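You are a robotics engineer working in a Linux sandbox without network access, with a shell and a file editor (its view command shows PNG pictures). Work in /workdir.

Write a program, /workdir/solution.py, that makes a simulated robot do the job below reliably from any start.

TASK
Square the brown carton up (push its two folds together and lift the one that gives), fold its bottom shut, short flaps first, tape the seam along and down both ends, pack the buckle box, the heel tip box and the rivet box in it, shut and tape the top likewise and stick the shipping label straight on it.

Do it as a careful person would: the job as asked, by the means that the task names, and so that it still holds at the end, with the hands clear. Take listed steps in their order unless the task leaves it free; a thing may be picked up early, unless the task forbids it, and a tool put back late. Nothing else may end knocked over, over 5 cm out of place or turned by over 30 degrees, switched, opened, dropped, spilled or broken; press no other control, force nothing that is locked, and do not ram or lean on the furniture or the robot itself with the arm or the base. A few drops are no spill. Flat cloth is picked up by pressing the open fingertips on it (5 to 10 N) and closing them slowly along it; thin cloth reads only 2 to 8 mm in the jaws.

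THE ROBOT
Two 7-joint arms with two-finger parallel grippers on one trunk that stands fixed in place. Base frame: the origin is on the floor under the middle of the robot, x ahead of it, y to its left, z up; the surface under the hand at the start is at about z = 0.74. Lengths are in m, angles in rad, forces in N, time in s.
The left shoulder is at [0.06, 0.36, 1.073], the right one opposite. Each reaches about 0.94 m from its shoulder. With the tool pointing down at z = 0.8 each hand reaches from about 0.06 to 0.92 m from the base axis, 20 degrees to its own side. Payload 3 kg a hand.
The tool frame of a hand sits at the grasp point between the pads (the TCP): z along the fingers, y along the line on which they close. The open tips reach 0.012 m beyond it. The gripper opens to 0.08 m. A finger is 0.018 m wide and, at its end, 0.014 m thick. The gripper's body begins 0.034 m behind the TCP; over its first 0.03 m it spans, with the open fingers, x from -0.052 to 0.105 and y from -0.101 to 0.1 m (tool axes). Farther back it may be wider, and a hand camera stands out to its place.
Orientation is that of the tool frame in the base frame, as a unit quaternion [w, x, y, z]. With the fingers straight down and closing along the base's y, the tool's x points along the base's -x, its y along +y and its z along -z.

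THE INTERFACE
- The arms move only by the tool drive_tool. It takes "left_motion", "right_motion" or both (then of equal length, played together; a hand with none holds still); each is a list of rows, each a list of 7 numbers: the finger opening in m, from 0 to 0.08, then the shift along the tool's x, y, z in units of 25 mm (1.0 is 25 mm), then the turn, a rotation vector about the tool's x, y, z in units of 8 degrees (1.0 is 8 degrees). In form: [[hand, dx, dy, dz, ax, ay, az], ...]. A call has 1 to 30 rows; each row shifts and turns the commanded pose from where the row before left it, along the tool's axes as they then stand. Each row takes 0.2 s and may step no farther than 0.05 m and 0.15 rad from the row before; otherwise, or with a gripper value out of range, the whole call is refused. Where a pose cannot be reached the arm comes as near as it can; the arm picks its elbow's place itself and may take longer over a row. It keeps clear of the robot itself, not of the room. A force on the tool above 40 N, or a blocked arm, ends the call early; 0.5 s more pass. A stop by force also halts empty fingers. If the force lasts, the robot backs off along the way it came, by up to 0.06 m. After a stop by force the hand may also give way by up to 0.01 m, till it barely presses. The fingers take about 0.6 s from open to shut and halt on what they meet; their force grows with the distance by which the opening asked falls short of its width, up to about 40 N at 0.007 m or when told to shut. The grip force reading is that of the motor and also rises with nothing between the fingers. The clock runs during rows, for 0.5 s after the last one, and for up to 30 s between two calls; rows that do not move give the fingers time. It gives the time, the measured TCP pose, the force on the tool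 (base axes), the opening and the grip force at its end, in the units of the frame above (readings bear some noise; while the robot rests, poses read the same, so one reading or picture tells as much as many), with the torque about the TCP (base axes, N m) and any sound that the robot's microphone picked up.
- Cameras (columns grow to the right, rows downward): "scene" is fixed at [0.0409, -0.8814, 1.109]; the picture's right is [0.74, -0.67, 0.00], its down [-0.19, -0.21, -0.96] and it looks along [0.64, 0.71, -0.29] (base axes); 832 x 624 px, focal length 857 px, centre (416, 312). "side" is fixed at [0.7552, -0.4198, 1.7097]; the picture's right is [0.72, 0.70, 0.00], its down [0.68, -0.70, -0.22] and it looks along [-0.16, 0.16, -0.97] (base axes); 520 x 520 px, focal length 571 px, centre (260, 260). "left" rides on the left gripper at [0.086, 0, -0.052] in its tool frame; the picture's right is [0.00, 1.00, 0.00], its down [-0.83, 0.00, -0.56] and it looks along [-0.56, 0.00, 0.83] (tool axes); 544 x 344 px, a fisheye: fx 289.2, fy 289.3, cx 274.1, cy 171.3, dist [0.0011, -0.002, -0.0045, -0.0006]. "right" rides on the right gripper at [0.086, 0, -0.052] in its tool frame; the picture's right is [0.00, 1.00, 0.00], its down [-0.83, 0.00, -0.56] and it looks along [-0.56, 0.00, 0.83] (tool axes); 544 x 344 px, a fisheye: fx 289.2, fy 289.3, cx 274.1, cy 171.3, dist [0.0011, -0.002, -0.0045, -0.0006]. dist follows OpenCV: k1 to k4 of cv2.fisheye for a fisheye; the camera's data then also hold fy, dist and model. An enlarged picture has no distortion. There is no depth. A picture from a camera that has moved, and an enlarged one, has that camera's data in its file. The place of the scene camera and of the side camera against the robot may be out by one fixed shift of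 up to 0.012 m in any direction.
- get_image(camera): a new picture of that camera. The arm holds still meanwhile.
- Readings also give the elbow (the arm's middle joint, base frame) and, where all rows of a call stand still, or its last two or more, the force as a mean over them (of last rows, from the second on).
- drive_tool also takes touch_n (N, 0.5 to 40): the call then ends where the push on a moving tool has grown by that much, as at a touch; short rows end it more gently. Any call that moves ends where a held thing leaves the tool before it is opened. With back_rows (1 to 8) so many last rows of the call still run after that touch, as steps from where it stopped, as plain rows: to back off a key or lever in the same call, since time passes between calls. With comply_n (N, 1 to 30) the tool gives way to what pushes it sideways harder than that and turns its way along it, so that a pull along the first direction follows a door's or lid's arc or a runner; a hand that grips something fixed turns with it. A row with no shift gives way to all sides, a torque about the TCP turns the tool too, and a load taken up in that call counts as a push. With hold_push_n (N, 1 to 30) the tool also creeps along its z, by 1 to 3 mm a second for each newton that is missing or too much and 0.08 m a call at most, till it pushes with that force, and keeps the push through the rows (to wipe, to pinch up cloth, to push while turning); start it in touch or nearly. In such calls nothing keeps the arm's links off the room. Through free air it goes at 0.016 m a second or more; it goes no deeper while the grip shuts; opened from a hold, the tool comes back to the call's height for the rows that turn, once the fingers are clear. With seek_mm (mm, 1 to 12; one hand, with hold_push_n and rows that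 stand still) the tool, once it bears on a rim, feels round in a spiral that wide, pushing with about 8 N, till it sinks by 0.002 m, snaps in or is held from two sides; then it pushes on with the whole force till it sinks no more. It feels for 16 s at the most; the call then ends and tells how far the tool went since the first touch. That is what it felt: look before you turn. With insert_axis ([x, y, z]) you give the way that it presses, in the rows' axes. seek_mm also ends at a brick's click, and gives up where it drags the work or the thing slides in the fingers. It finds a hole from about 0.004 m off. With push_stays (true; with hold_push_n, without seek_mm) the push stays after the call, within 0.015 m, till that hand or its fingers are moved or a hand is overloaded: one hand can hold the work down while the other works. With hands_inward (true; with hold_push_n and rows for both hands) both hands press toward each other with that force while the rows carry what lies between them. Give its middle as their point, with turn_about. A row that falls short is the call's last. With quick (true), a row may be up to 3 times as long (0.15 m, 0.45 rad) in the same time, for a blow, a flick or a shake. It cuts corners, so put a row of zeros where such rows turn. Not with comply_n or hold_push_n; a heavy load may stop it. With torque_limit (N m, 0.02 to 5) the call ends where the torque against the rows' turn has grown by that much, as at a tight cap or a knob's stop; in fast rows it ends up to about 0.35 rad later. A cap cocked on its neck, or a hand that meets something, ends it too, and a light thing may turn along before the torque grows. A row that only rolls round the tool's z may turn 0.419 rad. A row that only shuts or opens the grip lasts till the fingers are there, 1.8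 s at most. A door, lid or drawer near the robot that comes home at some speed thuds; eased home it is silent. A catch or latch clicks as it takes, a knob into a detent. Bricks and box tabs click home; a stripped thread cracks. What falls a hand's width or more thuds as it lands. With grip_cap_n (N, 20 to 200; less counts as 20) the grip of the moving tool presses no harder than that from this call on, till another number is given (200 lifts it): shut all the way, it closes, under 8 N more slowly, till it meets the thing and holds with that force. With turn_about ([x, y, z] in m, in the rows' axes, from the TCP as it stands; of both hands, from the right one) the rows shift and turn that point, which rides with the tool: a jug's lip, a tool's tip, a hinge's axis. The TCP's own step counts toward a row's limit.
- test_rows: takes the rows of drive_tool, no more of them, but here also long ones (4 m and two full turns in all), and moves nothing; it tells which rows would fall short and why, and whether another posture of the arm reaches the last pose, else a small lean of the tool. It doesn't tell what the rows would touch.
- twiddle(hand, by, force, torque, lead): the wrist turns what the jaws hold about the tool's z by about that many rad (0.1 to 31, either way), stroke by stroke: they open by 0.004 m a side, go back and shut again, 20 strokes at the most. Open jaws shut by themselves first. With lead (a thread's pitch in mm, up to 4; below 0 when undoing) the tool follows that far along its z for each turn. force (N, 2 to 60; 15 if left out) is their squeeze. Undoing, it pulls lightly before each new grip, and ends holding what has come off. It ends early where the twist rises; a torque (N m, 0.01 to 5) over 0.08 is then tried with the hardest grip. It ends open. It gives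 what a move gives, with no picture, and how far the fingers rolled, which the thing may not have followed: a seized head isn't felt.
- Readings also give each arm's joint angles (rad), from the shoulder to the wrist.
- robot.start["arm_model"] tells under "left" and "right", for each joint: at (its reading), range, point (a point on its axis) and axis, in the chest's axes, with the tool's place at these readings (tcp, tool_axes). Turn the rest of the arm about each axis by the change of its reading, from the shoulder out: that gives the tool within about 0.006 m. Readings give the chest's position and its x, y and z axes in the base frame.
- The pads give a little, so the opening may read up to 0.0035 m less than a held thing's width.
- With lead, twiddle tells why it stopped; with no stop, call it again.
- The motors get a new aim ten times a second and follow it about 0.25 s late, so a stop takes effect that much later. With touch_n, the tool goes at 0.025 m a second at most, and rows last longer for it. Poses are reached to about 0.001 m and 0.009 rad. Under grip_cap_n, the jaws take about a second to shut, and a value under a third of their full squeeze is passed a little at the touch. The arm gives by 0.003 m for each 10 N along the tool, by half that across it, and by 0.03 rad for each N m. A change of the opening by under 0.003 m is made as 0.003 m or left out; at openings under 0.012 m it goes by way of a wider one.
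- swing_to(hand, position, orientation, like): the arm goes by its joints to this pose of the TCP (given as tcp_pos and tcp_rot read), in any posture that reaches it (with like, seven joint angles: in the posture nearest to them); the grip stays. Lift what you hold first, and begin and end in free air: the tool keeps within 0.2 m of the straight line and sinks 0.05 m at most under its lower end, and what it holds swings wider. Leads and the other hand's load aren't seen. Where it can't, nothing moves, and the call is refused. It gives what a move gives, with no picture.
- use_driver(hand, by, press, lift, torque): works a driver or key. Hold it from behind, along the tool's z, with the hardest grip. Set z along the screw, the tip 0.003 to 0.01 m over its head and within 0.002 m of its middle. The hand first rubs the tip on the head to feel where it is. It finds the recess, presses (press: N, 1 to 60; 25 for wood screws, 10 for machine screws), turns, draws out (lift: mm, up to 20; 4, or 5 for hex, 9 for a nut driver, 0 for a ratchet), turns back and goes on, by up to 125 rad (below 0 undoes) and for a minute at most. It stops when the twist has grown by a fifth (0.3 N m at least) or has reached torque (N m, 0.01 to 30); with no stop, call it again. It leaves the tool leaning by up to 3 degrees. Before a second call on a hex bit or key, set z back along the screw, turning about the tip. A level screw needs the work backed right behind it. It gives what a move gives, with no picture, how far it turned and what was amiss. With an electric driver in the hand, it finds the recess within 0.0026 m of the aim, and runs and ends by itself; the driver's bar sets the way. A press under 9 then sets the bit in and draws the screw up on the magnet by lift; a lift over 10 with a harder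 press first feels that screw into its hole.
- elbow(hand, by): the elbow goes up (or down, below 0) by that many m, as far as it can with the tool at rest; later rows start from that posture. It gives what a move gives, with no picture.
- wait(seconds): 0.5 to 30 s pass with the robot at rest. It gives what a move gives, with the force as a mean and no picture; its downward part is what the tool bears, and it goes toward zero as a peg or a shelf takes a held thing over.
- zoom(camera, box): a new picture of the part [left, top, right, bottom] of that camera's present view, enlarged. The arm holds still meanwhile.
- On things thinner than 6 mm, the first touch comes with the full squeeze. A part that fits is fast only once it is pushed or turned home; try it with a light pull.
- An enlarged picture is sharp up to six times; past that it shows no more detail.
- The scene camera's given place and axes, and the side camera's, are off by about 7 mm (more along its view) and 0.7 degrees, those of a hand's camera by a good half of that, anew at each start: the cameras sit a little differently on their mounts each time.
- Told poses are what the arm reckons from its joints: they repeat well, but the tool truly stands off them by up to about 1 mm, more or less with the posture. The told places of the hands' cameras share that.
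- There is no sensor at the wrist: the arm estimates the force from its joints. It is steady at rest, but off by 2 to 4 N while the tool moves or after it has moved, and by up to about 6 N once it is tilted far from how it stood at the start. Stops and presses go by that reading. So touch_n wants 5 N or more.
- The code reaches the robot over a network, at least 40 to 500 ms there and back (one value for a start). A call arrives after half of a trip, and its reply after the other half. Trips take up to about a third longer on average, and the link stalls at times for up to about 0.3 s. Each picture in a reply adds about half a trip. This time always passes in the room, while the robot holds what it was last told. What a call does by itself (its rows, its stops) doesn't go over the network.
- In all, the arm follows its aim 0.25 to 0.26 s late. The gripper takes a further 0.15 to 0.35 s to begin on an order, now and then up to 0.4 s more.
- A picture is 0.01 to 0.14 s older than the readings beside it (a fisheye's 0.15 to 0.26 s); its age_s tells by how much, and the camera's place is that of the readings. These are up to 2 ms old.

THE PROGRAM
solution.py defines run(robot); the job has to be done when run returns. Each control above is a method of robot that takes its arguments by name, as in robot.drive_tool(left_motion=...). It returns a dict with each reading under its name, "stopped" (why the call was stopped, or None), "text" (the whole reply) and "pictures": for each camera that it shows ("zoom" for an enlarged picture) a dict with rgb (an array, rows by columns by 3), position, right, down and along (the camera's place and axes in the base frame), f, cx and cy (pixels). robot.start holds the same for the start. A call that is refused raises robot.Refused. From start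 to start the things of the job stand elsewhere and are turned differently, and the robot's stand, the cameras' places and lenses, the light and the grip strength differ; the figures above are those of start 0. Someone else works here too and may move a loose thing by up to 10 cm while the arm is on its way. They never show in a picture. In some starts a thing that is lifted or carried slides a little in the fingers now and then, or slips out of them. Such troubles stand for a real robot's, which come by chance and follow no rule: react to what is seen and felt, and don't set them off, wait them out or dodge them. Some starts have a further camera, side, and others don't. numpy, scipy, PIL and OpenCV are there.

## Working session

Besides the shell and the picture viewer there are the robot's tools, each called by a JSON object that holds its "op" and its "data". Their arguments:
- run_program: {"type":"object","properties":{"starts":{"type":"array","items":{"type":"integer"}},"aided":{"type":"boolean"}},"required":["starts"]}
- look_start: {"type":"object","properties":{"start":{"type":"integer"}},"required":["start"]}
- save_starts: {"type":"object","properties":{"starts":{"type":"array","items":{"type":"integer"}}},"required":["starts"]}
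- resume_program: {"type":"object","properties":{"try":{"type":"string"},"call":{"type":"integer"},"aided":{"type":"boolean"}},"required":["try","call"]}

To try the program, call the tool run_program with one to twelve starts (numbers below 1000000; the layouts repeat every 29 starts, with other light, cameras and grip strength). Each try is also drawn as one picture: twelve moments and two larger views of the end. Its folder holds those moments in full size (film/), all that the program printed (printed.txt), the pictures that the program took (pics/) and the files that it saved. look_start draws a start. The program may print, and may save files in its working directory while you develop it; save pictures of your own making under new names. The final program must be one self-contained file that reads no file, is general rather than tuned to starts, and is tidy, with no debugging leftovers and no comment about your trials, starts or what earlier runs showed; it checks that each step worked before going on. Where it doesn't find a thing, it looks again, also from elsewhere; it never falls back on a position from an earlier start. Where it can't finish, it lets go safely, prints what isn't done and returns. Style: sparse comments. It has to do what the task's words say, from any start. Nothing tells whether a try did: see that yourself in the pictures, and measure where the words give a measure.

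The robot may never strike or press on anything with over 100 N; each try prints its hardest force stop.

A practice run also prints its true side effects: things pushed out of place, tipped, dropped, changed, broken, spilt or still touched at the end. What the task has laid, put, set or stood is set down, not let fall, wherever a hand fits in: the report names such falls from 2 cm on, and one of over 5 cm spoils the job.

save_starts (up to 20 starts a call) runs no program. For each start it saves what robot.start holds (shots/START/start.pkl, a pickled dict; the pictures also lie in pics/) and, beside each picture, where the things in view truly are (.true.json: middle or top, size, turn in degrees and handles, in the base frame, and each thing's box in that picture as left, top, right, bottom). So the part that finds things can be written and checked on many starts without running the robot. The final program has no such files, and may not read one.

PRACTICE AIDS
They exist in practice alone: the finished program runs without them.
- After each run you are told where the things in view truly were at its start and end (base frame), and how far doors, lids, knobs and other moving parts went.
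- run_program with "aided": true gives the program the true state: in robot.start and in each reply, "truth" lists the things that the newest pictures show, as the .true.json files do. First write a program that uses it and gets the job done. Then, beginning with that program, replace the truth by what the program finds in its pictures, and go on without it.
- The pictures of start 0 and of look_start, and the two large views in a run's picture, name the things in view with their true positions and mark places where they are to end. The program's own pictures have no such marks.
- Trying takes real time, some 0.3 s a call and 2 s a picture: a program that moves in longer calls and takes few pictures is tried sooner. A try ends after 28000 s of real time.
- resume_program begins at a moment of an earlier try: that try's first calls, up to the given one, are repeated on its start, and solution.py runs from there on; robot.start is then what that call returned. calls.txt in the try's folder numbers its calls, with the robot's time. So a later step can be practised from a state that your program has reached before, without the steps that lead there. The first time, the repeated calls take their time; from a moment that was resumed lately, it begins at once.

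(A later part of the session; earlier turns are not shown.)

```bash
cd /workdir && cat src/g_shut.py src/h_pack.py dev/log.py
```

```text
    # ---- folding

    def fit_carton(self, views):
        """Fits the standing carton, first as it should be, then anywhere near and with its flaps at other stages."""
        shape = standing(self.level, self.lower)
        spread = (0.05, 0.05, 20, 2, 10, 10, 10, 10)
        fits = [fit(views, shape, brown, vec(*self.place, 90, *self.flaps * 2), spread, WIDE)]
        for flaps in (self.flaps, (0, 0), (0, 65), (40, 85), (90, 90)):
            if max(f.match for f in fits) > 0.75:
                break
            guess = search(views, shape, brown, vec(*self.place, 90, *flaps * 2), 0.14, np.arange(-45, 135, 10), 0.02)
            fits.append(fit(views, shape, brown, guess, spread, WIDE))
        return max(fits, key=lambda f: f.match)

    def find_carton(self, hands=SIDE):
        for azimuth, distance in ((70, 0.36), (35, 0.42), (100, 0.4)):
            self.views = self.look_from_sides(at(self.place, self.level + 0.02), azimuth, distance, hands=hands)
            found = self.fit_carton(self.views)
            if found.match > 0.6:
                self.place = found.values[:3]
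                return Carton(found.values, self.level)
        raise Trouble('the carton was not found')

    def turn_carton(self, box, goal):
        """Slides the carton to a place and turns it on the way, by one of its long flaps."""
        arms = self.arms
        out, angle = -box.across, box.long_flaps[0]
        hold = Pose(box.hinge('long', out) + Z * 0.053 - out * 0.03 * sin(angle), tool(-Z, -box.along), 0.03 + 0.05 * abs(sin(angle)))
        arms.move(left=self.parked('left'), right=hold._replace(p=hold.p + Z * 0.09))
        arms.one('right', hold._replace(step=0.02))
        if arms.pinch('right', 200) < 0.001:
            raise Trouble('the flap was missed')
        turn = goal[2] - box.yaw
        way = [(box.middle, 0), (goal, turn)]
        if abs(turn) > 30:
            roomy = self.spot(0.14, 0.14, 0.03)
            way[1:1] = [(roomy, turn * 0.3), (roomy, turn * 0.7)]
        arms.one('right', *(carried(hold, box.middle, at(place, self.level + 0.002), rot(Z, by), 0.007) for place, by in way))
        arms.one('right', Pose(w=0.03))
        self.place = goal

    def fold_short_flaps(self, box):
        """Both hands fold the short flaps well past level, so that they spring back less."""
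        arms = self.arms
        outs = {hand: box.along * side for hand, side in SIDE.items()}

        def way(hand, angles):
            return [on_short_flap(box, outs[hand], angle) for angle in angles]

        def near(hand):
            pose = on_short_flap(box, outs[hand], 0, 0.04)
            return [pose._replace(p=pose.p + Z * 0.08), on_short_flap(box, outs[hand], 0, 0.015)]

        arms.both(near)
        arms.both(lambda hand: way(hand, steps(-10, 115, 4.3)))
        self.flaps = (0, 65)
        arms.wait(8)
        arms.both(lambda hand: way(hand, steps(115, 50, 6)))
        arms.both(lambda hand: arms.shifted(hand, Z * 0.08 + outs[hand] * 0.1))

    def fold_long_flaps(self, box):
        """The right hand keeps the short flaps down till the left has the first long flap over them."""
        arms = self.arms
        along, across = box.along, box.across
        hinge = box.hinge('long', across)
        hold = Pose(hinge + Z * 0.055 - along * 0.097, tool(along, Z), 0.03)
        press = Pose(box.point(0, -0.04, HINGE['short'] + 0.011), tool(-Z, -across), 0.08)

        def rolled(angle):
            return carried(hold, hinge, hinge, rot(along, angle), 0.004)

        arms.move(left=[hold._replace(p=hold.p - along * 0.04 + across * 0.05 + Z * 0.12), Pose(hold.p - along * 0.04)],
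                  right=press._replace(p=press.p + Z * 0.13))
        arms.one('right', Pose(press.p + Z * 0.045), press._replace(step=0.006))
        arms.one('left', hold._replace(step=0.01))
        if arms.pinch('left', 40) < 0.001:
            raise Trouble('the flap was missed')
        arms.one('left', rolled(40))
        arms.one('right', Pose(press.p + Z * 0.04, step=0.01), Pose(press.p + Z * 0.13))
        arms.one('left', rolled(68))
        near = on_long_flap(box, -across, 0, 0.04)
        arms.one('right', near._replace(p=near.p + Z * 0.08), on_long_flap(box, -across, 0, 0.015),
                 *(on_long_flap(box, -across, angle) for angle in steps(-10, 90, 3)))
        self.flaps = (40, 85)
        arms.wait(3)
        arms.one('right', *(on_long_flap(box, -across, angle) for angle in steps(90, 40, 5)))
        arms.one('right', arms.shifted('right', Z * 0.1 - across * 0.15))
        arms.one('left', rolled(40), Pose(w=0.025), Pose(), Pose())
        arms.one('left', arms.shifted('left', flap_axes(across, 40)[0] * 0.04 - along * 0.01, step=0.01))
        arms.one('left', arms.shifted('left', Z * 0.1))

    def fold_flaps(self):
        """Does whatever the carton still needs till its long flaps lean over the short ones."""
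        for _ in range(10):
            box = self.find_carton()
            if min(box.long_flaps) > 28:
                return box
            if min(box.short_flaps) > 45:
                step, goal = self.fold_long_flaps, self.taping_spot()
                ready = span(self.place, goal) < 0.01
            else:
                step, goal = self.fold_short_flaps, self.spot(0.09, 0.125) + 90 * Z
                ready = span(self.place, goal) < 0.1
            if ready and abs(box.yaw - goal[2]) < 8:
                self.attempt(step, box)
            else:
                self.attempt(self.turn_carton, box, goal)
        raise Trouble('the flaps would not fold')

    # ---- taping

    def hold_shut(self, box):
        arms = self.arms
        first = on_both_long_flaps(box, 30)
        arms.move(left=first._replace(p=first.p + Z * 0.1), right=self.parked('right'))
        arms.one('left', first._replace(p=first.p + Z * 0.02), *(on_both_long_flaps(box, a) for a in steps(30, 90, 5)),
                 on_both_long_flaps(box, 90, 0.006)._replace(step=0.003))
        arms.bear(12, left=-Z)

    def roller(self):
        p, R = self.arms.pose('right')
        return p + R @ DOWN @ (ROLLER - GRIP)

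    def roll_onto_wall(self, box, point, tilt, normal):
        """Pushes the roller on an end wall till the wrist's torque tells the taping force; returns where the wall is."""
        arms = self.arms
        free = arms.torque('right')
        lever = np.cross(self.roller() - arms.pose('right')[0], normal)
        point = point + normal * 0.003
        for _ in range(8):
            arms.one('right', roller_on(box, point, tilt, normal, ROLLER_PUSH, 0.004))
            missing = ROLLER_PUSH - (arms.torque('right') - free) @ lever / (lever @ lever)
            if abs(missing) < 0.5:
                return point
            point = point - normal * 0.0015 * min(missing, 2.5)
        raise Trouble('the roller did not meet the carton')

    def tape_seam(self, box):
        """Rolls the tape up the far end, along the seam and down the near end, and tips the gun to cut it."""
        arms, along, across = self.arms, box.along, box.across
        top = HINGE['long'] + BOARD / 2
        far = box.point(LONG + BOARD, 0, top)
        clear = far + along * 0.012 - Z * TAB
        self.rise(1.0, 'right')
        arms.one('right', *(roller_on(box, point, 92, along, step=0.03)
                            for point in (clear + Z * 0.1 - across * 0.15, clear + Z * 0.1, clear)), Pose())
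        sag = clear + along * ROLLER_RADIUS - self.roller()
        far = self.roll_onto_wall(box, far + sag - Z * TAB, 92, along) + Z * TAB
        arms.one('right', *(roller_on(box, far, 92, along * cos(a) + Z * sin(a), force)
                            for a, force in ((0, ROLLER_PUSH), (30, ROLLER_PUSH), (60, 6), (90, 9))),
                 roller_on(box, far - along * 0.02, 96, Z, 10))
        far[2] = (self.roller() + sag)[2] - ROLLER_RADIUS
        near = far - along * 2 * (LONG + BOARD)
        arms.one('right', roller_on(box, far - along * 0.065, 100, Z, 8))
        arms.one('left', arms.shifted('left', Z * 0.03, step=0.01), arms.shifted('left', Z * 0.08 + across * 0.2))
        arms.one('right', roller_on(box, near + along * 0.09, 75, Z, 8), roller_on(box, near + along * 0.022, 42, Z, 6.5))
        press = Pose(box.point(0.055, 0.05, top + 0.011), tool(-Z * cos(20) - across * sin(20), across), 0.05)
        arms.one('left', press._replace(p=press.p + Z * 0.05 + across * 0.12), Pose(press.p + Z * 0.02), press._replace(step=0.005))
        arms.bear(12, left=-Z)
        arms.one('right', roller_on(box, near, 42, Z, 6.5), roller_on(box, near, 42, unit(Z - along), 1),
                 roller_on(box, near - along * 0.003, 42, -along), roller_on(box, near - along * 0.003 - Z * 0.007, 42, -along))
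        near = self.roll_onto_wall(box, near - Z * 0.007, 42, -along) + Z * 0.007
        end = near - Z * TAB
        arms.one('right', roller_on(box, end, 42, -along, ROLLER_PUSH), roller_on(box, end, 62, -along, 3.5, 0.003), Pose())
        self.flaps = (90, 90)
        arms.one('right', roller_on(box, end - along * 0.022, 62, -along, step=0.008),
                 roller_on(box, end - along * 0.022 + Z * 0.015 - across * 0.15, 62, -along, step=0.02))
        arms.one('left', arms.shifted('left', Z * 0.03, step=0.01), arms.shifted('left', Z * 0.11 + across * 0.12))
        arms.one('right', roller_on(box, far - along * 0.16 + Z * 0.02 - across * 0.25, 62, step=0.025))

    def tape_once(self, box):
        self.hold_shut(box)
        self.take_gun()
        self.tape_seam(box)
        self.put_gun(self.lifted_from['tape gun'], 0.2)

    def is_taped(self, box):
        """Whether tape, told from the card beside it by its tint, runs along the seam and down both ends."""
        top = HINGE['long'] + BOARD / 2
        near, far = (box.point(end * (LONG + BOARD), 0, top) for end in (-1, 1))
        views = self.look(left=view_of('left', near, 0.34, box.yaw - 58, 48), right=view_of('right', far, 0.36, box.yaw + 120, 48))

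        def taped(view, point, run):
            def tint(aside):
                patch = [point + box.across * (aside + u) + run * v for u in (-0.003, 0, 0.003) for v in (-0.003, 0, 0.003)]
                return vec(view.mean(view.warm, patch), view.mean(view.sunny, patch))
            return min(np.abs(tint(0.011 * side) - tint(0.045 * side)).sum() for side in (-1, 1)) > 0.04

        seam = [any(taped(view, box.point(u, 0, top), box.along) for view in views) for u in np.linspace(-0.09, 0.09, 10)]
        tabs = [np.mean([taped(view, end - Z * down, Z) for down in (0.014, 0.022, 0.03, 0.038)]) > 0.7
                for view, end in zip(views, (near, far))]
        return all(seam + tabs)

    def tape_shut(self):
        for done in range(4):
            box = self.fold_flaps()
            if min(box.long_flaps) > 72 and self.is_taped(box):
                return
            if done < 3:
                self.attempt(self.tape_once, box)
        raise Trouble('the tape would not stick')

    # ---- packing

    def box_shape(self, size):
        def shape(values):
            on_tray = room(np.array([values[:2]]), self.tray, np.array(TRAY[:2]) / 2) < 0
            return slab(size, TABLE + TRAY[2] * on_tray)(values)
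        return shape

    def box_grip(self, hand, size, place):
        """Grips a box across its top, the camera on the side that suits the wrist, leaning clear of the feeder."""
        middle = bearing(at(place, 0) - SHOULDER[hand]) - 20 * SIDE[hand]
        R = rot(Z, middle + wrap(place[2] - middle, 180)) @ DOWN
        p = at(place, self.box_shape(size)(place)[0][:, 2].max() - 0.003)
        if room(rim(self.feeder, (0.075, 0.06), (-0.015, 0)), vec(*place[:2], place[2]), (0.021, 0.102)) < 0.012:
            toward = R[:, 1] * np.sign(R[:, 1] @ (at(self.feeder, 0) - p))
            R, p = rot(np.cross(toward, Z), 7) @ R, at(p, max(p[2], LABEL_LEVEL - 0.035))
        return Pose(p, R, min(size[1] + 0.03, 0.08))

    def release_pose(self, hand, box, offset):
        """As low in the carton as the hand goes between the flaps, leaning toward the shoulder where reach asks it."""
        for lean in range(0, 31, 3):
            R = rot(box.across, lean * SIDE[hand]) @ tool(-Z, box.across)
            pose = Pose(box.point(offset, 0, HINGE['long'] + FLAP - 0.029 + 0.075 * sin(lean)), R)
            if stretch(hand, pose._replace(p=pose.p + Z * 0.09)) < REACH:
                break
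        return pose

    def put_in(self, name, offset):
        arms, size = self.arms, BOXES[name]
        hand, idle = ('left', 'right') if self.place[1] > -0.25 else ('right', 'left')
        self.rise(1.0)
        arms.one(idle, self.parked(idle, 0.4 if idle == 'right' else 0.7))
        self.pick(name, hand, self.tray, self.box_shape(size), box_colour(name, 0.7), range(0, 180, 10),
                  lambda place: self.box_grip(hand, size, place), 20, size[1])
        arms.one(hand, Pose(at(arms.aim[hand].p, 0.99), step=0.03))
        for _ in range(3):
            low = self.release_pose(hand, Carton(vec(*self.place, 90, 0, 0, 0, 0), self.level), offset)
            arms.one(hand, low._replace(p=low.p + Z * 0.1, step=0.03), Pose())
            found = self.fit_carton([self.view(hand, [block(Z * size[2] / 2, np.array(size) / 2 + 0.008)])])
            if found.match < 0.6 or span(found.values, self.place) < 0.005:
                break
            self.place = found.values[:3]
        arms.one(hand, low._replace(step=0.015))
        arms.one(hand, Pose(w=arms.width(hand) + 0.008))
        arms.one(hand, Pose(low.p + Z * 0.1))

    def contents(self):
        """The boxes that are seen on the carton's floor."""
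        box = self.find_carton()
        self.arms.one('left', self.parked('left'))
        view, = self.look(right=view_of('right', box.point(), 0.3, box.yaw - 90, 85))
        floor = [box.point(u, v, -0.02) for u in np.linspace(-0.1, 0.1, 60) for v in np.linspace(-0.07, 0.07, 40)]
        return [name for name in BOXES if view.mean(paint(name, view), floor) > 0.02]

    def pack(self):
        self.find_carton()
        for name, offset in zip(BOXES, (0.0, 0.056, -0.056)):
            for _ in range(4):
                self.attempt(self.put_in, name, offset)
                if name in self.contents():
                    break
            else:
                raise Trouble(f'the {name} could not be packed')

    # ---- labelling

    def find_label(self):
        shape = slab(LABEL, LABEL_LEVEL)
        near = self.feeder - heading(self.feeder[2]) * 0.038
        self.rise(0.98, 'left')
        for azimuth, distance in ((0, 0.22), (-25, 0.26), (25, 0.26)):
            views = self.look(left=view_of('left', at(near, LABEL_LEVEL), distance, near[2] + azimuth, 50))
            found = locate(views, shape, paper, near, 0.04, near[2] + np.arange(-15, 16, 5), 0.005)
            if found.match > 0.5:
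                return found.values
        return None

    def take_label(self, place):
        arms, ahead = self.arms, heading(place[2])
        tip = at(place, LABEL_LEVEL) - ahead * (LABEL[0] / 2 - 0.01)
        arms.one('left', label_grip(tip - ahead * 0.04 + Z * 0.1, ahead, 40, 0.03), label_grip(tip - ahead * 0.04, ahead, 40),
                 label_grip(tip, ahead, 40, step=0.008))
        arms.pinch('left', 20)
        arms.one('left', label_grip(tip - ahead * 0.01 + Z * 0.02, ahead, 40, step=0.005),
                 label_grip(tip - ahead * 0.05 + Z * 0.15, ahead, 40, step=0.015))

    def lay_label(self, box):
        """Sets the label's free end on the left long flap, lowers the rest along it and presses it down."""
        arms, along = self.arms, box.along
        end = box.point(LABEL[0] / 2, 0.039, HINGE['long'] + BOARD / 2)

        def held(angle, up=0.0, step=0.004):
            tip = end + (LABEL[0] - 0.011) * (Z * sin(angle) - along * cos(angle)) + Z * up
            return label_grip(tip, along, np.interp(angle, (10, 46), (52, 40)), step=step)

        arms.one('left', held(46, 0.06, 0.025), held(46, 0.006, 0.01), held(46, -0.001, 0.002), *map(held, steps(46, 10, 3)))
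        arms.one('left', Pose(w=0.012))
        arms.one('left', arms.shifted('left', Z * 0.012 - along * 0.025, step=0.004), arms.shifted('left', Z * 0.07 - along * 0.05))
        middle = end - along * LABEL[0] / 2
        R = tool(-Z * cos(15) - box.across * sin(15), box.across)
        for opening in (0.025, 0.06):
            arms.one('left', Pose(middle + Z * 0.04, R, opening), Pose(middle + Z * 0.0125, step=0.006))
            arms.bear(9, left=-Z)
            arms.one('left', Pose(middle + Z * 0.04, step=0.01))

    def stick_label(self):
        self.arms.one('right', self.parked('right'))
        for _ in range(4):
            place = self.find_label()
            if place is None:
                break
            self.attempt(self.move_label, place)
            box = self.find_carton()
            found = locate(self.views, slab(LABEL, box.point(up=HINGE['long'] + BOARD / 2)[2]), bare,
                           box.point(0, 0.039), 0.04, box.yaw + np.arange(-20, 21, 5), 0.005)
            if found.match > 0.6:
                if abs(found.values[2] - box.yaw) > 6:
                    raise Trouble('the label sits askew')
                return
        raise Trouble('the label is neither on the carton nor in its feeder')

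    def move_label(self, place):
        self.take_label(place)
        self.lay_label(self.find_carton(['right']))

    # ---- going through it

    def stages(self):
        return [('finding the things', self.survey), ('squaring the carton up', self.square_up),
                ('standing it bottom up', self.stand_up), ('folding the bottom', self.fold_flaps),
                ('taping the bottom', self.tape_shut), ('turning it over', self.turn_over), ('packing', self.pack),
                ('folding the top', self.fold_flaps), ('taping the top', self.tape_shut), ('labelling', self.stick_label),
                ('putting the tape gun back', self.return_gun)]


def run(robot):
    job = Job(robot)
    stages = job.stages()
    try:
        while stages:
            stages[0][1]()
            stages.pop(0)
    except (Trouble, robot.Refused) as trouble:
        print(f'Stopped: {trouble}. Not done:', ', '.join(name for name, _ in stages))
        for ending in (job.let_go, job.return_gun):
            with suppress(Trouble, robot.Refused):
                ending()
# ---- dev only
import pickle, sys, base64, traceback, time
np.set_printoptions(precision=4, suppress=True, linewidth=250)
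TRACE = open('trace.txt', 'w', buffering=1)
JOINTS = open('joints.txt', 'w', buffering=1)
LOG = []; THINGS = []
_print = print
def print(*a): _print(*a); TRACE.write('PRINT ' + ' '.join(map(str, a)) + '\n')
def _f(v, k=3): return '(' + ' '.join(f'{x:.{k}f}' for x in v) + ')'
def _state(T):
    s = ''
    c = T.get('brown carton')
    if c: s += f" C{_f(c['centre'])} y{c['yaw']:.0f} t{c['tilt']}"
    for n in ('right wall', 'left wall'):
        if 'brown carton ' + n in T: s += f" w{T['brown carton ' + n]['now']:.0f}"; break
    for e in ('bottom', 'top'):
        s += ' ' + e[0].upper() + ':' + ','.join(f"{T[k]['now']:.0f}" if k in T else '' for n in ('left', 'right', 'front', 'back') for k in [f'brown carton {n} {e} flap'])
    return s
class Spy:
    def __init__(s, robot, n): s.r = robot; s.n = n; s.start = robot.start; s.truth = {}
    def __getattr__(s, name):
        def call(**k):
            fr = sys._getframe(1); names = []
            while fr and len(names) < 1:
                if fr.f_code.co_name not in ('play', 'move', 'one', 'both', 'wait', 'pinch', 'view', 'look', '<listcomp>', 'look_from_sides', '_view', '<lambda>', 'follow', '<dictcomp>'): names.append(f'{fr.f_code.co_name}:{fr.f_lineno}')
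                fr = fr.f_back
            r = getattr(s.r, name)(**k); s.n += 1
            T = s.truth = {t['name']: t for t in r.get('truth', [])}
            THINGS.append((s.n, names[0], {k: (t['centre'], t.get('yaw'), t.get('tilt')) for k, t in T.items() if not k.startswith('brown carton ')},
                           {h: (r[h + '_tcp_pos'], r[h + '_tcp_rot'], r[h + '_width']) for h in SIDE if h + '_tcp_pos' in r}))
            if name != 'get_image': pickle.dump(THINGS, open('things.pkl', 'wb'))
            line = f"{s.n} {r.get('clock', 0):.0f}s {names[0]} {name[:5]}"
            for h in SIDE:
                if h + '_tcp_pos' in r and (h + '_motion' in k or name == 'wait' or np.linalg.norm(r[h + '_contact_force']) > 5):
                    line += f" {h[0].upper()}{_f(r[h + '_tcp_pos'])} F{_f(r[h + '_contact_force'], 0)} w{r[h + '_width'] * 1000:.1f}" + (f" T{r['right_ft_torque'][1]:.2f}" if h == 'right' and JOB.has_gun else '')
            if name != 'get_image': line += _state(T)
            if r.get("stopped"): line += " STOP " + r["stopped"].replace("stopped in row", "row").replace("the force on the tool passed its limit at", "").replace("(the readings are from after the stop)", "")[:70]
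            for t in r.get('text', '').split('\n'):
                if 'out of reach' in t or 'fell short' in t: line += '\n   SHORT ' + t[:6] + t[t.find(':'):][:150] + str([r.get(h + '_joint angles') for h in SIDE if h in t[:6]])
            if 'left_joint angles' in r: JOINTS.write(f"{s.n} {names[0]} " + ' '.join(_f(r[h + '_joint angles'], 2) for h in SIDE) + '\n')
            for t in r.get('text', '').split('\n'):
                if 'sound' in t or 'heard' in t or 'thud' in t: line += ' SOUND ' + t[:60]
            if name != "get_image": TRACE.write(line + "\n")
            if name == 'get_image':
                LOG.append(dict(n=s.n, hand=k['camera'], where=names[0], truth=T, mount=JOB.eyes[k['camera']].mount.copy(), cast=JOB.eyes[k['camera']].cast, w=JOB.arms.width(k['camera'])))
                pickle.dump(LOG, open('log.pkl', 'wb'))
            return r
        return call
def _watch(name):
    f = globals()[name]
    def g(*a, **k):
        r = f(*a, **k); c = sys._getframe(1).f_code.co_name
        if c not in ('calibrate',):
            if c == 'locate': c = sys._getframe(3).f_code.co_name
            TRACE.write(f'   {name} {c} {_f(r.values[:2], 4)} {_f(r.values[2:], 1)} m{r.match:.2f}' + (' ' + ' '.join(_f(e.mount * 1000, 1) for e in JOB.eyes.values()) if name == 'calibrate' else '') + '\n')
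        return r
    globals()[name] = g
_watch('fit'); _watch('calibrate')
for _n in ('is_taped', 'contents', 'posture'):
    def _w(f, n=_n):
        def g(*a, **k):
            r = f(*a, **k); TRACE.write(f'   {n} -> {r}\n'); return r
        return g
    setattr(Job, _n, _w(getattr(Job, _n)))
_locate = locate
def locate(*a, **k): return _locate(*a, **k)
def run(robot):
    global JOB
    first, n = 0, 0
    if RESUME: first, n, state, aim = pickle.loads(base64.b64decode(RESUME))
    spy = Spy(robot, n); JOB = job = Job(spy)
    if RESUME:
        for h, (m, c) in state.pop('eyes').items(): job.eyes[h].mount, job.eyes[h].cast = m, c
        if 'gun_home' in state: state['lifted_from'] = {'tape gun': state.pop('gun_home')}
        job.__dict__.update(state); job.arms.aim = {h: Pose(*a) for h, a in aim.items()}
    for k, stage in enumerate(job.stages()):
        stage = stage[-1] if isinstance(stage, tuple) else stage
        if k < first: continue
        state = {a: v for a, v in job.__dict__.items() if a not in ('robot', 'arms', 'eyes', 'views')}
        state['eyes'] = {h: (e.mount, e.cast) for h, e in job.eyes.items()}
        pickle.dump((k, spy.n, state, {h: tuple(a) for h, a in job.arms.aim.items()}), open(f'state_{k:02d}.pkl', 'wb'))
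        TRACE.write(f'== {k} {stage.__name__} after call {spy.n}\n')
        if k > LAST: break
        try: stage()
        except Exception as e:
            tb = traceback.extract_tb(e.__traceback__)
            msg = f'FAILED {k} {stage.__name__}: {e!r} at ' + ' '.join(f'{t.name}:{t.lineno}' for t in tb[1:])
            print(msg); break
    TRACE.write(f'== end after call {spy.n}\n')
```

```bash
cd /workdir; ls runs | tail -30; ls tools; nproc
```

```text
045_start1
045_start13
045_start15
045_start2
045_start21
045_start23
045_start24
045_start26
045_start27
045_start4
045_start7
045_start8
046_start21
046_start7
047_start7
048_start7
049_start7
050_start7
051_start7
052_start7
053_start7
054_start7
055_start7
056_start7
057_start13
057_start15
057_start16
057_start21
057_start24
057_start4
inhand.py
k1.py
lay.py
lib.py
mont.py
s.sh
t.sh
tab.py
th.py
v.sh
vl.py
x.sh
2
```

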